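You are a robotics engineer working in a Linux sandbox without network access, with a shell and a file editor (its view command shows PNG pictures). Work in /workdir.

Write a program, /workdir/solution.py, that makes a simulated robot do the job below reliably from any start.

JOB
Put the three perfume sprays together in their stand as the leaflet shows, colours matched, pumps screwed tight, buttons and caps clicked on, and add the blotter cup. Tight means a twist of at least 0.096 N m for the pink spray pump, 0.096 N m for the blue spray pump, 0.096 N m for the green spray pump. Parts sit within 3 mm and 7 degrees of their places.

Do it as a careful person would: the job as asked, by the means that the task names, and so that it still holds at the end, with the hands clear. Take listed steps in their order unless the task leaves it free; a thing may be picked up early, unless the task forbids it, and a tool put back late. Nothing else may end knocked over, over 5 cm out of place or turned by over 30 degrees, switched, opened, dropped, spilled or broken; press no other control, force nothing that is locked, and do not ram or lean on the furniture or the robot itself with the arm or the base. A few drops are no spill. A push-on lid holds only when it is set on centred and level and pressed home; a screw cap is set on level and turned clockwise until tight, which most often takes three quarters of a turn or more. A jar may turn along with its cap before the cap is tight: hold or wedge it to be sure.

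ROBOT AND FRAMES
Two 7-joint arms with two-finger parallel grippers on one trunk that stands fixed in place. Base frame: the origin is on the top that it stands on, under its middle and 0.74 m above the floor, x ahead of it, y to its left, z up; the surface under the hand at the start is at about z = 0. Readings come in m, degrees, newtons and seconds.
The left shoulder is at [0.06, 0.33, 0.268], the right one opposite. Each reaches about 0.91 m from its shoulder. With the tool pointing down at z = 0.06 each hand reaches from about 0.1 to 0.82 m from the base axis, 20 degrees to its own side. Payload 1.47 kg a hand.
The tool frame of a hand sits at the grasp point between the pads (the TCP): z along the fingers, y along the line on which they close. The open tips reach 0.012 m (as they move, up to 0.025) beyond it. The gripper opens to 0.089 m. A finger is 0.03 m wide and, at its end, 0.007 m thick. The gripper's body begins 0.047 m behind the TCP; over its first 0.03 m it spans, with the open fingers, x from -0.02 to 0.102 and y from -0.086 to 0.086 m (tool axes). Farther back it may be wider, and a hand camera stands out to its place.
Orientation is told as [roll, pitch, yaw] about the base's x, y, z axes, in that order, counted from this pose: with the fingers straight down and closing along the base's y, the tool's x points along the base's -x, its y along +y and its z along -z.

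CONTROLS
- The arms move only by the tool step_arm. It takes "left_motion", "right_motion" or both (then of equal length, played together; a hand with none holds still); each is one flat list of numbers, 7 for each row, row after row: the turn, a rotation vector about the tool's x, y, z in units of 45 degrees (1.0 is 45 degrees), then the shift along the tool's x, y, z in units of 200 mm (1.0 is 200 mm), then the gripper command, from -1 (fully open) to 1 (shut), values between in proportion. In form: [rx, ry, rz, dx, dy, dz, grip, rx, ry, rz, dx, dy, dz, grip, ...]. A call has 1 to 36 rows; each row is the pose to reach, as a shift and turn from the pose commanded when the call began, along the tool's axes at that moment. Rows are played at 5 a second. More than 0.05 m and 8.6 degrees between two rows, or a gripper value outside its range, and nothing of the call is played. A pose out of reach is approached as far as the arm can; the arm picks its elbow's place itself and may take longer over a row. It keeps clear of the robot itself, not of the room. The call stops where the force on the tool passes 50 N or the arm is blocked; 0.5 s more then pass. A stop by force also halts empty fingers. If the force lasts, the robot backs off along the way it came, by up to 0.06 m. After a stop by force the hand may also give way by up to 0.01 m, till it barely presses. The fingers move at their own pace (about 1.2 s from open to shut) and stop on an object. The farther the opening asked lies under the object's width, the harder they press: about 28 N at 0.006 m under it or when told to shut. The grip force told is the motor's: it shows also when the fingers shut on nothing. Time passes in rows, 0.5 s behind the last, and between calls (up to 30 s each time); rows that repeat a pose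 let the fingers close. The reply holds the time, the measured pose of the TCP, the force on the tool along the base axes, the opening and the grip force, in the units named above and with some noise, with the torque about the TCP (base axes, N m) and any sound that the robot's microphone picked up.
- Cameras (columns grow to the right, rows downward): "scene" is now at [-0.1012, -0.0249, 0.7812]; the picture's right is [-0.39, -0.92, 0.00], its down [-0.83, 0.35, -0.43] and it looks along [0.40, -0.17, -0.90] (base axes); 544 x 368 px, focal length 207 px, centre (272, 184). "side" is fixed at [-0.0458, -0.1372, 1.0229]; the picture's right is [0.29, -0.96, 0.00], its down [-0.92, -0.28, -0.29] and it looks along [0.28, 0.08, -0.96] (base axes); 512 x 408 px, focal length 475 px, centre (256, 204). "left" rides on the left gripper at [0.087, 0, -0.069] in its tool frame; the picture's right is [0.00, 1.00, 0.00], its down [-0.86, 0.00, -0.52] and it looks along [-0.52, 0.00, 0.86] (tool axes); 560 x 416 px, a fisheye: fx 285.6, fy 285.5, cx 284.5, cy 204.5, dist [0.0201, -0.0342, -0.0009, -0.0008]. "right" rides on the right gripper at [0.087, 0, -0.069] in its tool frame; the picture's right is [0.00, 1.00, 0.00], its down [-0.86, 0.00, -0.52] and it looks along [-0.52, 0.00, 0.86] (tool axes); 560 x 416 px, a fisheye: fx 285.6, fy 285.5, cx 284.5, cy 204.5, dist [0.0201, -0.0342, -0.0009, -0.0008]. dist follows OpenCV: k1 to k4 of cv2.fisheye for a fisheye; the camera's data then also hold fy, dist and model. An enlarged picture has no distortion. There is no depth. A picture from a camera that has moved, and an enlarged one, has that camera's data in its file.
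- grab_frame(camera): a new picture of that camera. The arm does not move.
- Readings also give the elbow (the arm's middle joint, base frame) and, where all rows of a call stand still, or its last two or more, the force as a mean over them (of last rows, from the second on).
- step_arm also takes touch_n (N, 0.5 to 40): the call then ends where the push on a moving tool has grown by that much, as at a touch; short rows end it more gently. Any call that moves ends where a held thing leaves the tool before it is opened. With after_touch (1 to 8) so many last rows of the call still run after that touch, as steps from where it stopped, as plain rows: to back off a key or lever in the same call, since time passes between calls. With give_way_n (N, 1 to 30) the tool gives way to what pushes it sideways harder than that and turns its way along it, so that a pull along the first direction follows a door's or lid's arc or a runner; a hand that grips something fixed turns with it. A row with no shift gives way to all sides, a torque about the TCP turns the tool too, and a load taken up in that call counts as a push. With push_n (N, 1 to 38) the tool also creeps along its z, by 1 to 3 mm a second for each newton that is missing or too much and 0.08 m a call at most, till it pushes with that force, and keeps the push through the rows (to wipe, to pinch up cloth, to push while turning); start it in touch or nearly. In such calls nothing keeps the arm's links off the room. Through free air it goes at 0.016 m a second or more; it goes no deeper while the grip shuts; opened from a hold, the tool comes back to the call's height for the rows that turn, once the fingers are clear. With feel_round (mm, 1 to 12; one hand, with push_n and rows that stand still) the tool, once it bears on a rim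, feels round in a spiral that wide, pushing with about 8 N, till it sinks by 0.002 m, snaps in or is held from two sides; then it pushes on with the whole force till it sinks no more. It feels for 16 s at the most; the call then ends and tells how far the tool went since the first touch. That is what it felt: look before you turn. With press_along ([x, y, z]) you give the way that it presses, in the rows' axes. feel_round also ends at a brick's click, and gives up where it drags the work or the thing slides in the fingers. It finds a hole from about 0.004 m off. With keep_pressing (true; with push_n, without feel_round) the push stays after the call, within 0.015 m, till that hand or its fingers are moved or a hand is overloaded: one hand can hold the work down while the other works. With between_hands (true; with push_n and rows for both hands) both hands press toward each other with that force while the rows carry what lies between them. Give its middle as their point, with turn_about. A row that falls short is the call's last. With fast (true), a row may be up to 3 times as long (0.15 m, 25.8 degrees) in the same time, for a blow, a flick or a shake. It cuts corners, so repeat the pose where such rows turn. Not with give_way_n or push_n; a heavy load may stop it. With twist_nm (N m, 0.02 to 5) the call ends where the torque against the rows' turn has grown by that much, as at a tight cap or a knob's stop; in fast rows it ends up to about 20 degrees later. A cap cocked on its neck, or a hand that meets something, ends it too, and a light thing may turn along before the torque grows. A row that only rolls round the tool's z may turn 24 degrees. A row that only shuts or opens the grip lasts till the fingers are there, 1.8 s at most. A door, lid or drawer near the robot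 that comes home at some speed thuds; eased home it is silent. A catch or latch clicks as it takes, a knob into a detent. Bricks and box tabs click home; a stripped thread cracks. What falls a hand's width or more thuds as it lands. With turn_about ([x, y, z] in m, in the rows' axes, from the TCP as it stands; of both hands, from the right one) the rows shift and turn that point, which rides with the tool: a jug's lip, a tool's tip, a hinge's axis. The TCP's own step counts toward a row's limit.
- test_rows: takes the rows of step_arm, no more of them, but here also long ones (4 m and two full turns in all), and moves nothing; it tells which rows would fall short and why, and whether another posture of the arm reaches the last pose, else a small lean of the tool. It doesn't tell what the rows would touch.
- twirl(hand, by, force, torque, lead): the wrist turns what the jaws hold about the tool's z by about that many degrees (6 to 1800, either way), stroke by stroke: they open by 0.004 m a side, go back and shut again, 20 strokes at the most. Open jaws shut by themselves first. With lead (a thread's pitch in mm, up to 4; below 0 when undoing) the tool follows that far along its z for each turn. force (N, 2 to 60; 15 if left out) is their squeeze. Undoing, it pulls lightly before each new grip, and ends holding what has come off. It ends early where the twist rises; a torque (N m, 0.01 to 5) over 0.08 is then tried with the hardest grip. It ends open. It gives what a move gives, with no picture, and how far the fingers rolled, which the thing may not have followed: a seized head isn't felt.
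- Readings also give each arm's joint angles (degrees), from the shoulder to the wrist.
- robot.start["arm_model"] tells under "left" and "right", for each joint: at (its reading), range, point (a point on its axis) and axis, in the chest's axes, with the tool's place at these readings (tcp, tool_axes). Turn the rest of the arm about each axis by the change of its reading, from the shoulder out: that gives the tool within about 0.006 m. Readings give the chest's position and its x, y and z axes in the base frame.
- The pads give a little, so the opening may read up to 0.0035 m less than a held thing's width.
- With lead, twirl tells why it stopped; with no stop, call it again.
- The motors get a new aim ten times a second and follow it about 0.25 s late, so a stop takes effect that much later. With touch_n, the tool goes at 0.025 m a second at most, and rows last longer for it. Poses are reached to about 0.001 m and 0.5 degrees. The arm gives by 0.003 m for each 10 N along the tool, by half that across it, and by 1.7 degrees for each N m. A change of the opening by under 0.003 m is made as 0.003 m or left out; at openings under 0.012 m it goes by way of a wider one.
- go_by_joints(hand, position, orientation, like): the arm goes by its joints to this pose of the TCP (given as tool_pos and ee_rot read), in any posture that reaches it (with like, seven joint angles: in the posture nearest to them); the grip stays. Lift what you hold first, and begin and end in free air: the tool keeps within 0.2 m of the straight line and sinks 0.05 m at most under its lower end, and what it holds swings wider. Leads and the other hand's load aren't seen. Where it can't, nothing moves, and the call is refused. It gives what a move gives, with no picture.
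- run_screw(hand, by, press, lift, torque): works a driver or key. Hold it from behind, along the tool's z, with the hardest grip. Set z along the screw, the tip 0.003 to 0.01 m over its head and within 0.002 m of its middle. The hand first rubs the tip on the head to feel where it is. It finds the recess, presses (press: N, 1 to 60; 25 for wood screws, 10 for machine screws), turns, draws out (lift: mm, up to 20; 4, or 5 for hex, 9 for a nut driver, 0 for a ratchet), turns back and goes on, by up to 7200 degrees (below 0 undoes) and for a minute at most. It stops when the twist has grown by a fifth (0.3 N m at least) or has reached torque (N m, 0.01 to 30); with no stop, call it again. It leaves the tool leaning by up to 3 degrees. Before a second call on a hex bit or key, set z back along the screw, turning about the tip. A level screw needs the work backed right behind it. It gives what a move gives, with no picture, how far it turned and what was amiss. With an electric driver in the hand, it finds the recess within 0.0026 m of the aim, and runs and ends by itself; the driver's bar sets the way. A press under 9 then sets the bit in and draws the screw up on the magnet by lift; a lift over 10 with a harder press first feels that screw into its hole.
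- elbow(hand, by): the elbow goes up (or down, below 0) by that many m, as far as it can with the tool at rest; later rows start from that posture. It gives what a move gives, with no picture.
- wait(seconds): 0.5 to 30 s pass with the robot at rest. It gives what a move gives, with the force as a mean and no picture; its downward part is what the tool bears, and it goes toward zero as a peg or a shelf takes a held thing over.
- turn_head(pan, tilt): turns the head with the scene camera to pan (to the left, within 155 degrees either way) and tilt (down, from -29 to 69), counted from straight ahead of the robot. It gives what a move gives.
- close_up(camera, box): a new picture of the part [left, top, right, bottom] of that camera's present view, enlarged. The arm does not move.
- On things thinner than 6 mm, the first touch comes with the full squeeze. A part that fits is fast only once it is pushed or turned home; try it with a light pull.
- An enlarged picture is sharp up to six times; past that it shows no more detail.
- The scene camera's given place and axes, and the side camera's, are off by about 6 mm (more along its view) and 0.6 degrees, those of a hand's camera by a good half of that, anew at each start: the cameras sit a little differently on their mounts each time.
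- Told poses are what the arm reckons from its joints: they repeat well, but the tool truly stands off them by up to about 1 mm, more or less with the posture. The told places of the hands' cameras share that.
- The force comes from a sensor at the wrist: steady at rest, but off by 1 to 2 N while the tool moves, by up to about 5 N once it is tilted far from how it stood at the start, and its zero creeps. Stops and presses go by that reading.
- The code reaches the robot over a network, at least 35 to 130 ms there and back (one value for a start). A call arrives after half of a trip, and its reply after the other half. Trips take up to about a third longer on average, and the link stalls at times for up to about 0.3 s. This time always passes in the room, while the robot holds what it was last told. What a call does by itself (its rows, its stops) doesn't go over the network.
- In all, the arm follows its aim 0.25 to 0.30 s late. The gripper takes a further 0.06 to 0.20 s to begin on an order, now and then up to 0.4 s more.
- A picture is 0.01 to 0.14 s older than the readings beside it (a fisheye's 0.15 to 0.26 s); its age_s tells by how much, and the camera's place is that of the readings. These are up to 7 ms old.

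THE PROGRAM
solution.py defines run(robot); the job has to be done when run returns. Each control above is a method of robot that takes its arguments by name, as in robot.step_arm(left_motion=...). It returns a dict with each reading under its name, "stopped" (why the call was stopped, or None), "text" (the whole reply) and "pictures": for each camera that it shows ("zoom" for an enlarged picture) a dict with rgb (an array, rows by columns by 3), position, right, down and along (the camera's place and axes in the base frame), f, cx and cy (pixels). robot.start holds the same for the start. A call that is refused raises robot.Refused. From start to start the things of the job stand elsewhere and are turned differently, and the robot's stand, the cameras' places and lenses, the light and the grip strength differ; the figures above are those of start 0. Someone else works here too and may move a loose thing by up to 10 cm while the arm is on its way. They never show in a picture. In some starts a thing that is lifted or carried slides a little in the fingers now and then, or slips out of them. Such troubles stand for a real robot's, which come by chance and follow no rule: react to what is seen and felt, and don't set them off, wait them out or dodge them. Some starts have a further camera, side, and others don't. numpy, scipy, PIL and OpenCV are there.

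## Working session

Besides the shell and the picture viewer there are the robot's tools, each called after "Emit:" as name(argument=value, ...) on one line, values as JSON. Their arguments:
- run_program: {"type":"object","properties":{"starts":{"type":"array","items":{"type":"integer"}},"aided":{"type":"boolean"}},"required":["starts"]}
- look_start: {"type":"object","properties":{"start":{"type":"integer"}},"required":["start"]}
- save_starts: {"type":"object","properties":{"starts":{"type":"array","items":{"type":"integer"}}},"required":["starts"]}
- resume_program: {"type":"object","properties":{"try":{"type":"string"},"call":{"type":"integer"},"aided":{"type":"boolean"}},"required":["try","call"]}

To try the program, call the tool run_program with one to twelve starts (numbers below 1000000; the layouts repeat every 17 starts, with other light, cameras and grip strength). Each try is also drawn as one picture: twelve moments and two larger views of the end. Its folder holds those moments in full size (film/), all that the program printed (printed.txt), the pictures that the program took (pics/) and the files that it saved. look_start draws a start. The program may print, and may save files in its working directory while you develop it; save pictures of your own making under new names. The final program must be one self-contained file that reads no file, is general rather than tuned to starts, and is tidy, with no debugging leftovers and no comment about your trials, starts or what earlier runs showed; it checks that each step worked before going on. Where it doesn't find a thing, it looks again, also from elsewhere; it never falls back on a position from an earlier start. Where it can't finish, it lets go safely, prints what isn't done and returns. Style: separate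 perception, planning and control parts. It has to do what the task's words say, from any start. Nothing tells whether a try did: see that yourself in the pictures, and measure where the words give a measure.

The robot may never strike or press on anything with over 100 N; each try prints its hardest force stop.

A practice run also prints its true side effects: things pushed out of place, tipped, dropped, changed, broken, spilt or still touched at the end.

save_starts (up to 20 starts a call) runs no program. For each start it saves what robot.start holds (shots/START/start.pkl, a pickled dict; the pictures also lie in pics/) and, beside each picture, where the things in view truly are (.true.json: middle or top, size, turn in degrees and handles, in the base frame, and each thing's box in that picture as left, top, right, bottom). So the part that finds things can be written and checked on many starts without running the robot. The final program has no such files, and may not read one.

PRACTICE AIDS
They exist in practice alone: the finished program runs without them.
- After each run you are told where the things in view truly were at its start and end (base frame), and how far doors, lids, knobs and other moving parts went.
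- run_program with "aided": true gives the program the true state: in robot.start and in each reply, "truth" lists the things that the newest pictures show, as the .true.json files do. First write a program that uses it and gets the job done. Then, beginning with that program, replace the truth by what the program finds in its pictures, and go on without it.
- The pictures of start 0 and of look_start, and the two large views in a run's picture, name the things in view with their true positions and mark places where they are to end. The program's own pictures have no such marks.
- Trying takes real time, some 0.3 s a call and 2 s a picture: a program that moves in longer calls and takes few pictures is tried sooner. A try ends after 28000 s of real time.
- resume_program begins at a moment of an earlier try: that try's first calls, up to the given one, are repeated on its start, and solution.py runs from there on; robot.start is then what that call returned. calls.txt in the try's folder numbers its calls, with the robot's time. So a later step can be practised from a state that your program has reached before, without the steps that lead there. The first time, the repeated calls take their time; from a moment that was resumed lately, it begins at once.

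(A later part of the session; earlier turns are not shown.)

```bash
cd /workdir && wc -l src/*.py dev/*.py
```

```text
    13 src/00_head.py
    93 src/10_geometry.py
    55 src/20_solids.py
   125 src/25_models.py
   168 src/30_view.py
   186 src/35_fit.py
   165 src/40_find.py
    85 src/45_world.py
    75 src/50_kinematics.py
    67 src/55_route.py
   185 src/60_grasp.py
   181 src/70_arm.py
   119 src/75_crew.py
     5 dev/build.py
    29 dev/comp.py
    29 dev/ctl0.py
    44 dev/data.py
    28 dev/e1.py
    33 dev/e2.py
    52 dev/e3.py
    53 dev/e4.py
    44 dev/e5.py
    33 dev/e6.py
    11 dev/e7.py
    21 dev/e8.py
    24 dev/e9.py
    51 dev/explib.py
    31 dev/explib2.py
    29 dev/hook.py
    33 dev/kin0.py
    15 dev/logs.py
    61 dev/m1.py
    53 dev/m2.py
    31 dev/m3.py
    36 dev/meas.py
    14 dev/mont.py
    32 dev/replay.py
    20 dev/setup0.py
    24 dev/survey0.py
     8 dev/survey1.py
    11 dev/t1.py
     7 dev/t2.py
    16 dev/t3.py
    17 dev/t4.py
    15 dev/t5.py
    13 dev/t6.py
    23 dev/t7.py
    29 dev/t8.py
    17 dev/t9.py
    12 dev/truth.py
  2521 total
```

```bash
cd /workdir && cat src/00_head.py src/10_geometry.py src/20_solids.py src/25_models.py
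```

```text
"""Assemble the perfume spray set with two arms and their hand cameras."""

import collections
import copy
import functools
import itertools

import cv2
import numpy as np
from scipy import ndimage
from scipy.spatial.transform import Rotation


# ----------------------------------------------------------------------------
# Geometry
# ----------------------------------------------------------------------------

X, Y, Z = np.eye(3)
FINGERS_DOWN = np.diag([-1.0, 1.0, -1.0])


def unit(vector):
    vector = np.asarray(vector, float)
    return vector / np.maximum(np.linalg.norm(vector, axis=-1, keepdims=True), 1e-12)


def turn(axis, degrees):
    return Rotation.from_rotvec(unit(axis) * np.radians(degrees)).as_matrix()


def nearest_axes(matrix):
    return Rotation.from_matrix(matrix).as_matrix()


def frame(axes=None, origin=(0, 0, 0)):
    pose = np.eye(4)
    if axes is not None:
        pose[:3, :3] = axes
    pose[:3, 3] = origin
    return pose


def inverse(pose):
    return frame(pose[:3, :3].T, -pose[:3, :3].T @ pose[:3, 3])


def transform(pose, points):
    return np.asarray(points) @ pose[:3, :3].T + pose[:3, 3]


def shifted(pose, offset):
    return frame(pose[:3, :3], pose[:3, 3] + offset)


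def heading(vector):
    return np.degrees(np.arctan2(vector[1], vector[0]))


def wrap(degrees):
    return (degrees + 180.0) % 360.0 - 180.0


def angle_between(a, b):
    return np.degrees(np.arccos(np.clip(unit(a) @ unit(b), -1, 1)))


def gap_between(a, b):
    """Distance (m) and turn (degrees) between two poses."""
    return (np.linalg.norm(a[:3, 3] - b[:3, 3]),
            np.degrees(Rotation.from_matrix(a[:3, :3].T @ b[:3, :3]).magnitude()))


def axes_along(z, x_hint=X):
    """Right-handed axes with the given z, and x as near to the hint as can be."""
    z = unit(z)
    y = np.cross(z, x_hint)
    y = unit(y if np.linalg.norm(y) > 1e-6 else np.cross(z, Y))
    return np.column_stack([np.cross(y, z), y, z])


def tool_axes(yaw, lean=0.0):
    """Fingers down, turned by yaw; a positive lean lifts the camera's side."""
    return turn(Z, yaw) @ turn(Y, lean) @ FINGERS_DOWN


def lattice(reach, step, dimensions=2):
    """Shifts spread evenly over a disc in the level plane, or over a ball."""
    line = np.arange(-round(reach / step), round(reach / step) + 1) * step
    shifts = np.stack(np.meshgrid(line, line, line if dimensions == 3 else 0), -1).reshape(-1, 3)
    return shifts[np.linalg.norm(shifts, axis=1) <= reach + 1e-9]


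def blend(a, b, share):
    spin = Rotation.from_matrix(a[:3, :3].T @ b[:3, :3]).as_rotvec()
    return frame(a[:3, :3] @ Rotation.from_rotvec(spin * share).as_matrix(),
                 a[:3, 3] + share * (b[:3, 3] - a[:3, 3]))


def subdivide(poses, length, degrees):
    """The poses after the first, with more in between so that no step is too long."""
    steps = []
    for a, b in zip(poses, poses[1:]):
        distance, angle = gap_between(a, b)
        count = max(1, int(np.ceil(max(distance / length, angle / degrees))))
        steps += [blend(a, b, k / count) for k in range(1, count + 1)]
    return steps


# ----------------------------------------------------------------------------
# Solids: the convex pieces that every model is made of
# ----------------------------------------------------------------------------

class Box:
    def __init__(self, x, y, z, paint=None, rounding=0.0):
        low, high = np.array([x, y, z], float).T
        self.centre, self.half = (low + high) / 2, (high - low) / 2
        self.paint, self.rounding = paint, rounding
        self.radius = np.linalg.norm(self.half)
        signs = np.array(list(itertools.product((-1, 1), repeat=3)))
        bulges = unit([b for b in itertools.product((0, 1), repeat=3) if any(b)])
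        corners = self.half - rounding + rounding * bulges[:7 if rounding else 1]
        self.vertices = self.centre + (signs[:, None] * corners).reshape(-1, 3)

    def distance(self, points):
        over = np.abs(points - self.centre) - self.half + self.rounding
        return (np.linalg.norm(np.maximum(over, 0), axis=-1)
                + np.minimum(over.max(axis=-1), 0) - self.rounding)

    def skin(self, spacing):
        """Points spread over the surface."""
        lines = [np.linspace(-h, h, int(np.ceil(2 * h / spacing)) + 1) for h in self.half]
        grid = np.stack(np.meshgrid(*lines), -1).reshape(-1, 3)
        return self.centre + grid[np.isclose(np.abs(grid), self.half).any(axis=1)]


class Cylinder:
    """Round about the z axis."""

    def __init__(self, r, z, paint=None, rounding=0.0):
        self.r, self.z, self.paint = r, z, paint
        self.centre, self.half = Z * np.mean(z), (z[1] - z[0]) / 2
        self.radius = np.hypot(r, self.half)
        inset = 0.3 * rounding
        profile = {(r - rounding, 0), (r - inset, inset), (r, rounding)}
        self.vertices = np.vstack([self.ring(radius, end, 48) for radius, rise in sorted(profile)
                                   for end in (z[0] + rise, z[1] - rise)])

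    @staticmethod
    def ring(r, z, count):
        angles = np.arange(count) * 2 * np.pi / count
        return np.column_stack([r * np.cos(angles), r * np.sin(angles), np.full(count, z)])

    def distance(self, points):
        side = np.hypot(points[..., 0], points[..., 1]) - self.r
        end = np.abs(points[..., 2] - self.centre[2]) - self.half
        return np.hypot(np.maximum(side, 0), np.maximum(end, 0)) + np.minimum(np.maximum(side, end), 0)

    def skin(self, spacing):
        count = 4 * int(np.ceil(np.pi * self.r / 2 / spacing))
        levels = np.linspace(*self.z, int(np.ceil(2 * self.half / spacing)) + 1)
        return np.vstack([self.ring(self.r, z, count) for z in levels] + [np.outer(self.z, Z)])


# ----------------------------------------------------------------------------
# Models of the kit and of the robot (metres)
# ----------------------------------------------------------------------------

COLOURS = ("pink", "blue", "green")
HANDS = ("left", "right")

WORK_AREA = ((-0.08, -0.75), (0.72, 0.85))
TALLEST = 0.29

STAND_TOP = 0.028
POCKET_FLOOR = 0.012
POCKETS = (-0.093, -0.031, 0.031)
CUP_POCKET = 0.093
BOTTLE_SHOULDER, BOTTLE_TOP = 0.052, 0.061
COLLAR_TOP, CROWN_TOP, STEM_TOP, TUBE_END = 0.0124, 0.0206, 0.0286, -0.0343
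THREAD_PITCH = 0.002
FULL_OPENING = 0.089


def both_ways(half):
    return -half, half


def solids_of(kind, colour=None):
    """A thing's solids, its main one first. Its z runs up through it as it is assembled."""
    if kind == "bottle":
        return [Box(both_ways(0.0179), both_ways(0.0119), (0, BOTTLE_SHOULDER), colour, 0.0015),
                Cylinder(0.0069, (BOTTLE_SHOULDER, BOTTLE_TOP), colour, 0.0005)]
    if kind == "pump":
        return [Cylinder(0.0121, (0, COLLAR_TOP), colour, 0.0006),
                Cylinder(0.0084, (COLLAR_TOP, CROWN_TOP), "gold", 0.0012),
                Cylinder(0.0019, (CROWN_TOP, STEM_TOP), "white", 0.0008),
                Cylinder(0.0015, (TUBE_END, 0.002), "white", 0.0007)]
    if kind == "button":
        return [Cylinder(0.0065, (0, 0.013), colour, 0.0007)]
    if kind == "cap":
        return [Cylinder(0.012, (0, 0.027), colour, 0.0007)]
    if kind == "cup":
        return [Cylinder(0.0168, (0, 0.052), "gold", 0.0005), Cylinder(0.0135, (0.052, 0.083))]
    if kind == "stand":
        x, y = both_ways(0.125), both_ways(0.036)
        return [Box(x, y, (STAND_TOP - 1e-5, STAND_TOP), "white"), Box(x, y, (0, STAND_TOP - 0.002))]
    x, top = both_ways(0.085), both_ways(0.022)
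    return [Box(x, top, (0.042, 0.05), "walnut"), Box(x, both_ways(0.03), (0, 0.008), "walnut"),
            Box((0.075, 0.085), top, (0.008, 0.042), "walnut"),
            Box((-0.085, -0.075), top, (0.008, 0.042), "walnut")]


class Thing:
    def __init__(self, kind, colour=None, pose=None, solids=None):
        self.kind, self.colour = kind, colour
        self.name = f"{colour} {kind}" if colour else kind
        self.solids = solids or solids_of(kind, colour)
        self.pose = pose
        self.vertices = np.vstack([solid.vertices for solid in self.solids])
        self.middle = (self.vertices.min(axis=0) + self.vertices.max(axis=0)) / 2
        self.radius = np.linalg.norm(self.vertices - self.middle, axis=1).max()

    def at(self, pose):
        twin = copy.copy(self)
        twin.pose = pose
        return twin

    @property
    def centre(self):
        return transform(self.pose, self.middle)

    @property
    def axis(self):
        return self.pose[:3, 2]

    @property
    def bottom(self):
        return transform(self.pose, self.vertices)[:, 2].min()

    def distance(self, points):
        local = transform(inverse(self.pose), points)
        return np.min([solid.distance(local) for solid in self.solids], axis=0)


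def kit_parts():
    """The loose parts, in the leaflet's order."""
    return [Thing(kind, colour) for kind in ("bottle", "pump", "button", "cap") for colour in COLOURS] + [Thing("cup")]


def fingertip(opening):
    """How far the fingers reach past the TCP: they ride on a swinging link."""
    return np.sqrt(0.055 ** 2 - (opening / 2 - 0.009) ** 2) - 0.03004


def finger_solids(opening):
    """Per side: plate with pad, rib, and the links behind them, in the tool frame."""
    face, tip = opening / 2, fingertip(opening)
    pieces = [(0.0155, 0.0, 0.007, 0.040, 0.0005), (0.008, 0.007, 0.014, 0.040, 0.0115),
              (0.016, 0.002, 0.020, 0.060, 0.038), (0.010, 0.015, 0.034, 0.075, 0.047),
              (0.010, 0.015, 0.044, 0.105, 0.062)]
    return [Box(both_ways(x), sorted((side * (face + inner), side * (face + outer))), (tip - back, tip - front))
            for x, inner, outer, back, front in pieces for side in (-1, 1)]


GRIPPER_BODY = [
    Box(both_ways(0.024), both_ways(0.053), (-0.085, -0.047)),
    Box(both_ways(0.033), both_ways(0.052), (-0.120, -0.085)),
    Box(both_ways(0.038), both_ways(0.047), (-0.155, -0.120)),
    Box(both_ways(0.038), (-0.055, 0.038), (-0.190, -0.155)),
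    Box((-0.057, -0.030), both_ways(0.019), (-0.127, -0.080)),
    Box((0.073, 0.111), both_ways(0.016), (-0.104, -0.064)),
    Box((0.035, 0.085), both_ways(0.008), (-0.130, -0.088)),
]


def robot_fixtures(shoulders):
    """The camera mast and the arms' bases."""
    mast = [Cylinder(0.05, (0, 0.045)), Box((-0.09, 0.066), both_ways(0.028), (0.045, 0.093)),
            Box((-0.09, 0.025), both_ways(0.028), (0.093, 0.5))]
    base = [Cylinder(0.066, (0, 0.16)), Cylinder(0.085, (0.16, 0.33))]
    return [Thing("mast", pose=frame(), solids=mast)] + [
        Thing("base", pose=frame(origin=shoulder * (1, 1, 0)), solids=base) for shoulder in shoulders]


def gripper_at(tool, opening):
    return Thing("gripper", pose=tool, solids=finger_solids(opening) + GRIPPER_BODY)
```

```bash
cd /workdir && cat src/30_view.py src/35_fit.py
```

```text
# ----------------------------------------------------------------------------
# Perception: pictures, colours and outlines
# ----------------------------------------------------------------------------

def ramp(value, low, high):
    return np.clip((value - low) / (high - low), 0, 1)


def camera_pose(picture):
    return frame(nearest_axes(np.column_stack([picture[key] for key in ("right", "down", "along")])),
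                 picture["position"])


def log_tones(rgb):
    """Log red/green, log blue/green and log brightness."""
    log = np.log(rgb.astype(np.float32) + 4)
    return log[..., 0] - log[..., 1], log[..., 2] - log[..., 1], log.mean(axis=2)


def table_tone(rgb, usual):
    """The tones of the wooden table in a picture. With the camera's usual ones known, it is told apart more sharply."""
    (red, blue, light), spread = (usual, (0.07, 0.09)) if usual else ((0.25, -0.35, np.log(130)), (0.17, 0.2))
    tones = log_tones(rgb[::4, ::4])
    wood = (np.abs(tones[0] - red) < spread[0]) & (np.abs(tones[1] - blue) < spread[1]) & (tones[2] > np.log(55))
    return [float(np.median(tone[wood])) for tone in tones] if wood.mean() > 0.03 else [red, blue, light]


class View:
    """An undistorted picture with its camera. Colours are judged against the table's."""

    def __init__(self, picture, hand, tool, mount, opening, usual_tone):
        self.rgb = np.asarray(picture["rgb"])
        self.f = picture["f"]
        self.middle = np.array([picture["cx"], picture["cy"]]) - 0.5
        self.size = np.array(self.rgb.shape[1::-1])
        self.table = table_tone(self.rgb, usual_tone)
        self.hand, self.tool, self.opening = hand, tool, opening
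        self.blockers = [gripper_at(tool, opening)]
        self.set_mount(mount)

    def set_mount(self, mount):
        self.camera = self.tool @ mount
        self.to_camera, self.eye = inverse(self.camera), self.camera[:3, 3]

    def project(self, points):
        local = transform(self.to_camera, points)
        return self.middle + self.f * local[..., :2] / np.maximum(local[..., 2:], 1e-3)

    def depth(self, points):
        return transform(self.to_camera, points)[..., 2]

    def shows(self, points, border=2):
        pixels = self.project(points)
        return ((pixels > border) & (pixels < self.size - 1 - border)).all(axis=-1)

    def ray(self, pixel):
        return unit(self.camera[:3, :3] @ np.append((np.asarray(pixel) - self.middle) / self.f, 1))

    def plane_map(self, plane):
        """Homography from (x, y, 1) in the given frame to the picture."""
        lens = np.array([[self.f, 0, self.middle[0]], [0, self.f, self.middle[1]], [0, 0, 1]])
        return lens @ (self.to_camera @ plane)[:3, [0, 1, 3]]

    @staticmethod
    def sample(image, pixels):
        flat = np.asarray(pixels, np.float32).reshape(-1, pixels.shape[-2], 2)
        values = cv2.remap(image, flat, None, cv2.INTER_LINEAR, borderMode=cv2.BORDER_REPLICATE)
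        return values.reshape(pixels.shape[:-1] + image.shape[2:])

    def paint_over(self, image, thing, value, margin):
        """Fill the thing's silhouette, grown by a margin in pixels."""
        for solid in thing.solids:
            points = transform(thing.pose, solid.skin(0.008))
            points = points[self.depth(points) > 0.025]
            if len(points) > 2:
                hull = cv2.convexHull(self.project(points).round().astype(np.int32))
                cv2.fillConvexPoly(image, hull, value)
                cv2.polylines(image, [hull], True, value, 2 * margin + 1)

    def unblocked(self):
        """1 where the picture shows the room, 0 where the gripper is in the way."""
        mask = np.ones(self.rgb.shape[:2], np.uint8)
        for blocker in self.blockers:
            self.paint_over(mask, blocker, 0, 5)
        return mask

    @functools.lru_cache(maxsize=20)
    def smooth(self):
        return cv2.GaussianBlur(self.rgb.astype(np.float32), (0, 0), 0.7)

    @functools.lru_cache(maxsize=20)
    def tones(self):
        return [tone - np.float32(level) for tone, level in zip(log_tones(self.smooth()), self.table)]

    @functools.lru_cache(maxsize=80)
    def score(self, paint):
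        """How much each pixel looks like this paint, from 0 to 1."""
        return PAINTS[paint](*self.tones()).astype(np.float32)

    def find_edges(self, pixels, normals, paint, reach):
        """Where the paint ends along each outward normal: offsets (px) and how clear the edge is."""
        step, side = 0.5, 6
        count = int(np.ceil(reach / step))
        along = np.arange(-count - side, count + side + 1) * step
        profile = self.sample(self.score(paint), pixels[:, None] + along[:, None] * normals[:, None])
        total = np.cumsum(profile, axis=1)
        at = np.arange(side, len(along) - side)
        drop = ((total[:, at - 1] - total[:, at - side]) - (total[:, at + side - 1] - total[:, at])) / (side - 1)
        best = np.argmax(drop * np.exp(-0.5 * (along[at] / (1.2 * reach)) ** 2), axis=1)
        clarity = drop[np.arange(len(pixels)), best] * ((best > 0) & (best < len(at) - 1))
        offsets = along[at][best]
        window = np.arange(-side, side + 1) * step
        for _ in range(2):
            colours = self.sample(self.smooth(), pixels[:, None] + (offsets[:, None] + window)[..., None] * normals[:, None])
            inner, outer = colours[:, :2].mean(axis=1), colours[:, -2:].mean(axis=1)
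            contrast = inner - outer
            share = np.einsum("nkc,nc->nk", colours - outer[:, None], contrast)
            share = np.clip(share / np.maximum((contrast ** 2).sum(axis=1), 1)[:, None], 0, 1)
            offsets = offsets + (share.sum(axis=1) - len(window) / 2) * step
        return offsets, clarity


def whiteness(red, blue):
    return 0.83 * blue - 0.55 * red


PAINTS = {
    "pink": lambda r, b, l: ramp(r + b, 0.25, 0.55) * ramp(r, -0.05, 0.1) * ramp(b - r, 0.62, 0.45)
    * ramp(b, -0.02, 0.1) * ramp(l, -1.7, -1.3),
    "blue": lambda r, b, l: ramp(r, 0.18, 0.05) * np.maximum(
        ramp(b - r, 0.65, 1.0) * ramp(b, 0.3, 0.5) * ramp(l, -2.2, -1.8),
        0.38 * ramp(b + 0.5 * r - 0.2 * np.clip(l, -0.8, 0.3), 0.24, 0.34) * ramp(l, -1.4, -1.1)),
    "green": lambda r, b, l: ramp(np.minimum(-r - 0.05, -r - b), 0.12, 0.42) * ramp(l, -2.2, -1.8),
    "gold": lambda r, b, l: ramp(-b, 0.22, 0.48) * ramp(r, -0.22, -0.08),
    "white": lambda r, b, l: ramp(whiteness(r, b) + 0.3 * np.clip(l, -0.3, 0.5), 0.05, 0.3)
    * ramp(np.hypot(r + 0.16, b - 0.23), 0.4, 0.25) * ramp(l, -1.0, -0.6),
    "table": lambda r, b, l: ramp(np.hypot(r + 0.45 * b, 0.45 * (b - 0.45 * r) - 0.04 * l), 0.11, 0.06)
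    * ramp(l, -0.85, -0.6) * ramp(l, 0.55, 0.4),
    "black": lambda r, b, l: ramp(l, -0.65, -1.15),
    "walnut": lambda r, b, l: ramp(r + 0.45 * b - 0.22 * np.clip(l, -0.5, 0.2), 0.04, 0.12)
    * ramp(r + b, 0.45, 0.3) * ramp(b, -0.5, -0.35) * ramp(r, -0.08, -0.02),
}


def silhouette(view, pose, solid):
    """The solid's outline in the picture: its corners in pixels and in the model's frame."""
    pixels = view.project(transform(pose, solid.vertices))
    order = cv2.convexHull(pixels.astype(np.float32), returnPoints=False)[:, 0]
    return pixels[order], solid.vertices[order]


def outline_samples(view, pose, solid, count):
    """Model points spread along the solid's outline, with their outward normals in the picture."""
    pixels, corners = silhouette(view, pose, solid)
    sides = np.roll(pixels, -1, axis=0) - pixels
    lengths = np.linalg.norm(sides, axis=1) + 1e-9
    ends = np.cumsum(lengths)
    count = int(np.clip(ends[-1] / 2.5, 8, count))
    at = (np.arange(count) + 0.5) * ends[-1] / count
    k = np.searchsorted(ends, at)
    share = 1 - (ends[k] - at) / lengths[k]
    points = corners[k] + share[:, None] * (np.roll(corners, -1, axis=0)[k] - corners[k])
    normals = unit(sides[k] @ [[0, -1], [1, 0]])
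    normals *= np.sign(((pixels[k] - pixels.mean(axis=0)) * normals).sum(axis=1))[:, None]
    return points, normals


# ----------------------------------------------------------------------------
# Perception: fitting models to pictures
# ----------------------------------------------------------------------------

def hidden(view, points, thing, skip=None, paint=None, margin=0.0012):
    """Which points the thing covers in this view, or backs with the same paint."""
    eye, local = transform(inverse(thing.pose), view.eye), transform(inverse(thing.pose), points)
    lengths = np.linalg.norm(local - eye, axis=1)
    rays = (local - eye) / lengths[:, None]
    covered = np.zeros(len(points), bool)
    for solid in thing.solids:
        nearest = rays @ (solid.centre - eye)
        close = np.linalg.norm(eye + nearest[:, None] * rays - solid.centre, axis=1) < solid.radius + margin
        if solid is skip or not close.any():
            continue
        steps = nearest[close, None] + np.linspace(-1, 1, int(np.clip(solid.radius / 0.0012, 8, 48))) * solid.radius
        if paint is None or solid.paint != paint:
            steps = np.minimum(steps, lengths[close, None] - margin)
        steps = np.maximum(steps, 0.03)
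        covered[close] |= solid.distance(eye + steps[..., None] * rays[close, None]).min(axis=1) < margin
    return covered


def visible_outline(view, thing, others):
    """For each painted solid: its paint, and the outline points and normals that the view can show."""
    blockers = [other for other in others + view.blockers if other.name != thing.name]
    for solid in thing.solids:
        if solid.paint is None:
            continue
        points, normals = outline_samples(view, thing.pose, solid, 160 if solid.radius > 0.05 else 70)
        points = transform(thing.pose, points)
        margin = 0.0006 + 2 * np.linalg.norm(view.eye - thing.centre) / view.f
        keep = view.shows(points, 5) & ~hidden(view, points, thing, solid, solid.paint, margin)
        for other in blockers:
            if keep.any():
                keep[keep] = ~hidden(view, points[keep], other, None, solid.paint, margin)
        if keep.any():
            yield solid.paint, points[keep], normals[keep]


def edge_gaps(view, paint, points, normals, reach):
    """How far (m) the seen edge lies outside each point, how clear it is, and the way that it is measured."""
    depth = view.depth(points)
    scale = depth / view.f
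    pixels = view.project(points)
    offsets, clarity = view.find_edges(pixels, normals, paint, np.clip(reach / np.median(scale), 2.5, 70))
    across = np.column_stack([normals, -((pixels - view.middle) * normals).sum(axis=1) / view.f])
    return offsets * scale, clarity, across @ view.camera[:3, :3].T, scale


def contrast(view, paint, points, normals, shifts, width):
    """For each shift of an outline: how much more of the paint lies inside it than outside, summed."""
    pixels = view.project(points + shifts[:, None])
    across = normals * max(width * view.f / np.median(view.depth(points)), 1.5)
    return (view.sample(view.score(paint), pixels - across) - view.sample(view.score(paint), pixels + across)).sum(axis=1)


def slide_to_outline(thing, views, others, reach):
    """The thing shifted over the table, in coarse steps, to where its outline suits the views best."""
    shifts = lattice(reach, 0.003)
    merits = sum(contrast(view, paint, points, normals, shifts, 0.003)
                 for view in views for paint, points, normals in visible_outline(view, thing, others))
    return thing.at(shifted(thing.pose, shifts[np.argmax(merits - np.linalg.norm(shifts, axis=1))]))


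def robust_step(slopes, gaps, weights, spreads, leeway, moved=0):
    """The change that best closes the gaps. Gaps far beyond their spreads count for little."""
    step = np.zeros(len(leeway))
    for _ in range(5):
        weighted = slopes.T * weights / (1 + ((gaps - slopes @ step) / spreads) ** 2)
        step = np.linalg.solve(weighted @ slopes + np.diag(leeway ** -2), weighted @ gaps - moved / leeway ** 2)
    return step


def nudged(pose, step, pivot):
    """The pose turned by step[3:] about the pivot and shifted by step[:3]."""
    return frame(Rotation.from_rotvec(step[3:]).as_matrix(), pivot + step[:3]) @ shifted(pose, -pivot)


Fit = collections.namedtuple("Fit", "pose agreement samples")


def fit_thing(thing, views, others, shift, spin, reach):
    """Move the model till its outline lies on the pictures' edges.

    shift (m) and spin (degrees) tell how far its place may be off, along and about the base
    axes. The agreement is the share of the visible outline that has an edge close by.
    """
    leeway = np.concatenate([np.broadcast_to(shift, 3), np.radians(np.broadcast_to(spin, 3))]) + 1e-7
    pose, moved, agreeing = thing.pose, np.zeros(6), []
    for search in [max(reach * 0.55 ** k, 0.0015) for k in range(int(np.log(reach / 0.001) / 0.6) + 3)]:
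        pivot = transform(pose, thing.solids[0].centre)
        slopes, gaps, weights, spreads, agreeing = [], [], [], [], []
        for view in views:
            for paint, points, normals in visible_outline(view, thing.at(pose), others):
                gap, clarity, across, scale = edge_gaps(view, paint, points, normals, search)
                slopes.append(np.hstack([across, np.cross(points - pivot, across)]))
                gaps.append(gap)
                weights.append(ramp(clarity, 0.15, 0.5) / (0.0002 + 0.7 * scale) ** 2)
                spreads.append(np.maximum(0.35 * search, 0.7 * scale))
                agreeing.append((clarity > 0.2) * ramp(np.abs(gap) / (0.0003 + (0.8 + 0.002 * view.f) * scale), 1.6, 0.4))
        if not gaps:
            return Fit(pose, 0.0, 0)
        step = robust_step(*map(np.concatenate, (slopes, gaps, weights, spreads)), leeway, moved)
        moved += step
        pose = nudged(pose, step, pivot)
    agreeing = np.concatenate(agreeing)
    return Fit(pose, agreeing.mean(), len(agreeing))


def fit_slab(slab, views, others, shift):
    return fit_thing(slab, views, others, (shift, shift, 0), (0, 0, np.degrees(shift / 0.1)), 1.2 * shift)


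def fit_part(part, views, others, shift, spin):
    """Fit a part that rests on something level: it may have slid and turned."""
    return fit_thing(part, views, others, (shift, shift, 0), (0, 0, spin), 1.2 * shift)


# Straight pieces of a finger's outline: two ends and the outward side, as (x, out from the pad, z from the tip).
FINGER_EDGES = np.array([
    [(0.016, 0.003, -0.00252), (0.016, 0.006, -0.00252), (0, 0, 1)],
    [(0.016, 0.00689, -0.005), (0.016, 0.00689, -0.015), (0, 1, 0)],
    [(0.00787, 0.0139, -0.016), (0.00787, 0.0139, -0.029), (0, 1, 0)],
    [(0.011, -0.0002, -0.00169), (-0.011, -0.0002, -0.00169), (0, -1, 0)],
    [(-0.01405, -0.0002, -0.005), (-0.01405, -0.0002, -0.033), (0, -1, 0)],
])


def finger_outline(view):
    """Points on both fingers' outlines, with their normals in the picture."""
    share = np.linspace(0, 1, 8)[:, None, None]
    start, end, outward = FINGER_EDGES.transpose(1, 0, 2)
    line = start + share * (end - start) + (0, view.opening / 2, fingertip(view.opening))
    points, ahead, beside = (transform(view.tool, np.vstack([p.reshape(-1, 3), p.reshape(-1, 3) * (1, -1, 1)]))
                             for p in (line, line + 0.1 * (end - start), line + 0.001 * outward))
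    pixels = view.project(points)
    normals = unit((view.project(ahead) - pixels) @ [[0, -1], [1, 0]])
    return points, normals * np.sign(((view.project(beside) - pixels) * normals).sum(axis=1))[:, None]


def fit_mount(views, mount):
    """The camera's true place on the gripper, from pictures of its own fingers, and how well they agree."""
    leeway = np.array([0.005] * 3 + [np.radians(0.4)] * 3)
    shifts, merits = lattice(0.015, 0.0015, 3), 0
    for view in views:
        view.set_mount(mount)
        merits = merits + contrast(view, "black", *finger_outline(view), -shifts @ view.tool[:3, :3].T, 0.0012)
    moved = np.append(shifts[np.argmax(merits)], np.zeros(3))
    mount = shifted(mount, moved[:3])
    for search in (0.002, 0.002, 0.001, 0.0007, 0.0005):
        slopes, gaps, clear = [], [], []
        for view in views:
            view.set_mount(mount)
            points, normals = finger_outline(view)
            gap, clarity, across, _ = edge_gaps(view, "black", points, normals, search)
            slopes.append(-np.hstack([across @ view.tool[:3, :3], np.cross(points - view.eye, across) @ view.tool[:3, :3]]))
            gaps.append(gap)
            clear.append((clarity > 0.3) & view.shows(points, 5))
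        slopes, gaps, clear = map(np.concatenate, (slopes, gaps, clear))
        step = robust_step(slopes, gaps, clear / 0.0001 ** 2, 0.25 * search, leeway, moved)
        moved += step
        mount = nudged(mount, step, mount[:3, 3])
    return mount, np.mean(clear & (np.abs(gaps) < 0.00015))


def refine_mount(views, mount, things, others):
    """The mount, turned about the fingertips so that one hand's views of the things agree best."""
    pivot = 0.012 * Z
    slopes, gaps, weights = [], [], []
    for view, (k, thing) in itertools.product(views, enumerate(things)):
        for paint, points, normals in visible_outline(view, thing, others) if view.shows(thing.centre) else []:
            gap, clarity, across, scale = edge_gaps(view, paint, points, normals, 0.003)
            slope = np.zeros((len(points), len(things) + 1, 3))
            slope[:, k] = across
            slope[:, -1] = -np.cross(points - transform(view.tool, pivot), across) @ view.tool[:3, :3]
            slopes.append(slope.reshape(len(points), -1))
            gaps.append(gap)
            weights.append(ramp(clarity, 0.15, 0.5) / (0.002 + 2 * scale) ** 2)
    if not gaps:
        return mount
    leeway = np.array([0.003, 0.003, 0.0005] * len(things) + [np.radians(0.4)] * 3)
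    step = robust_step(*map(np.concatenate, (slopes, gaps, weights)), 0.001, leeway)
    return nudged(mount, np.append(np.zeros(3), step[-3:]), pivot)
```

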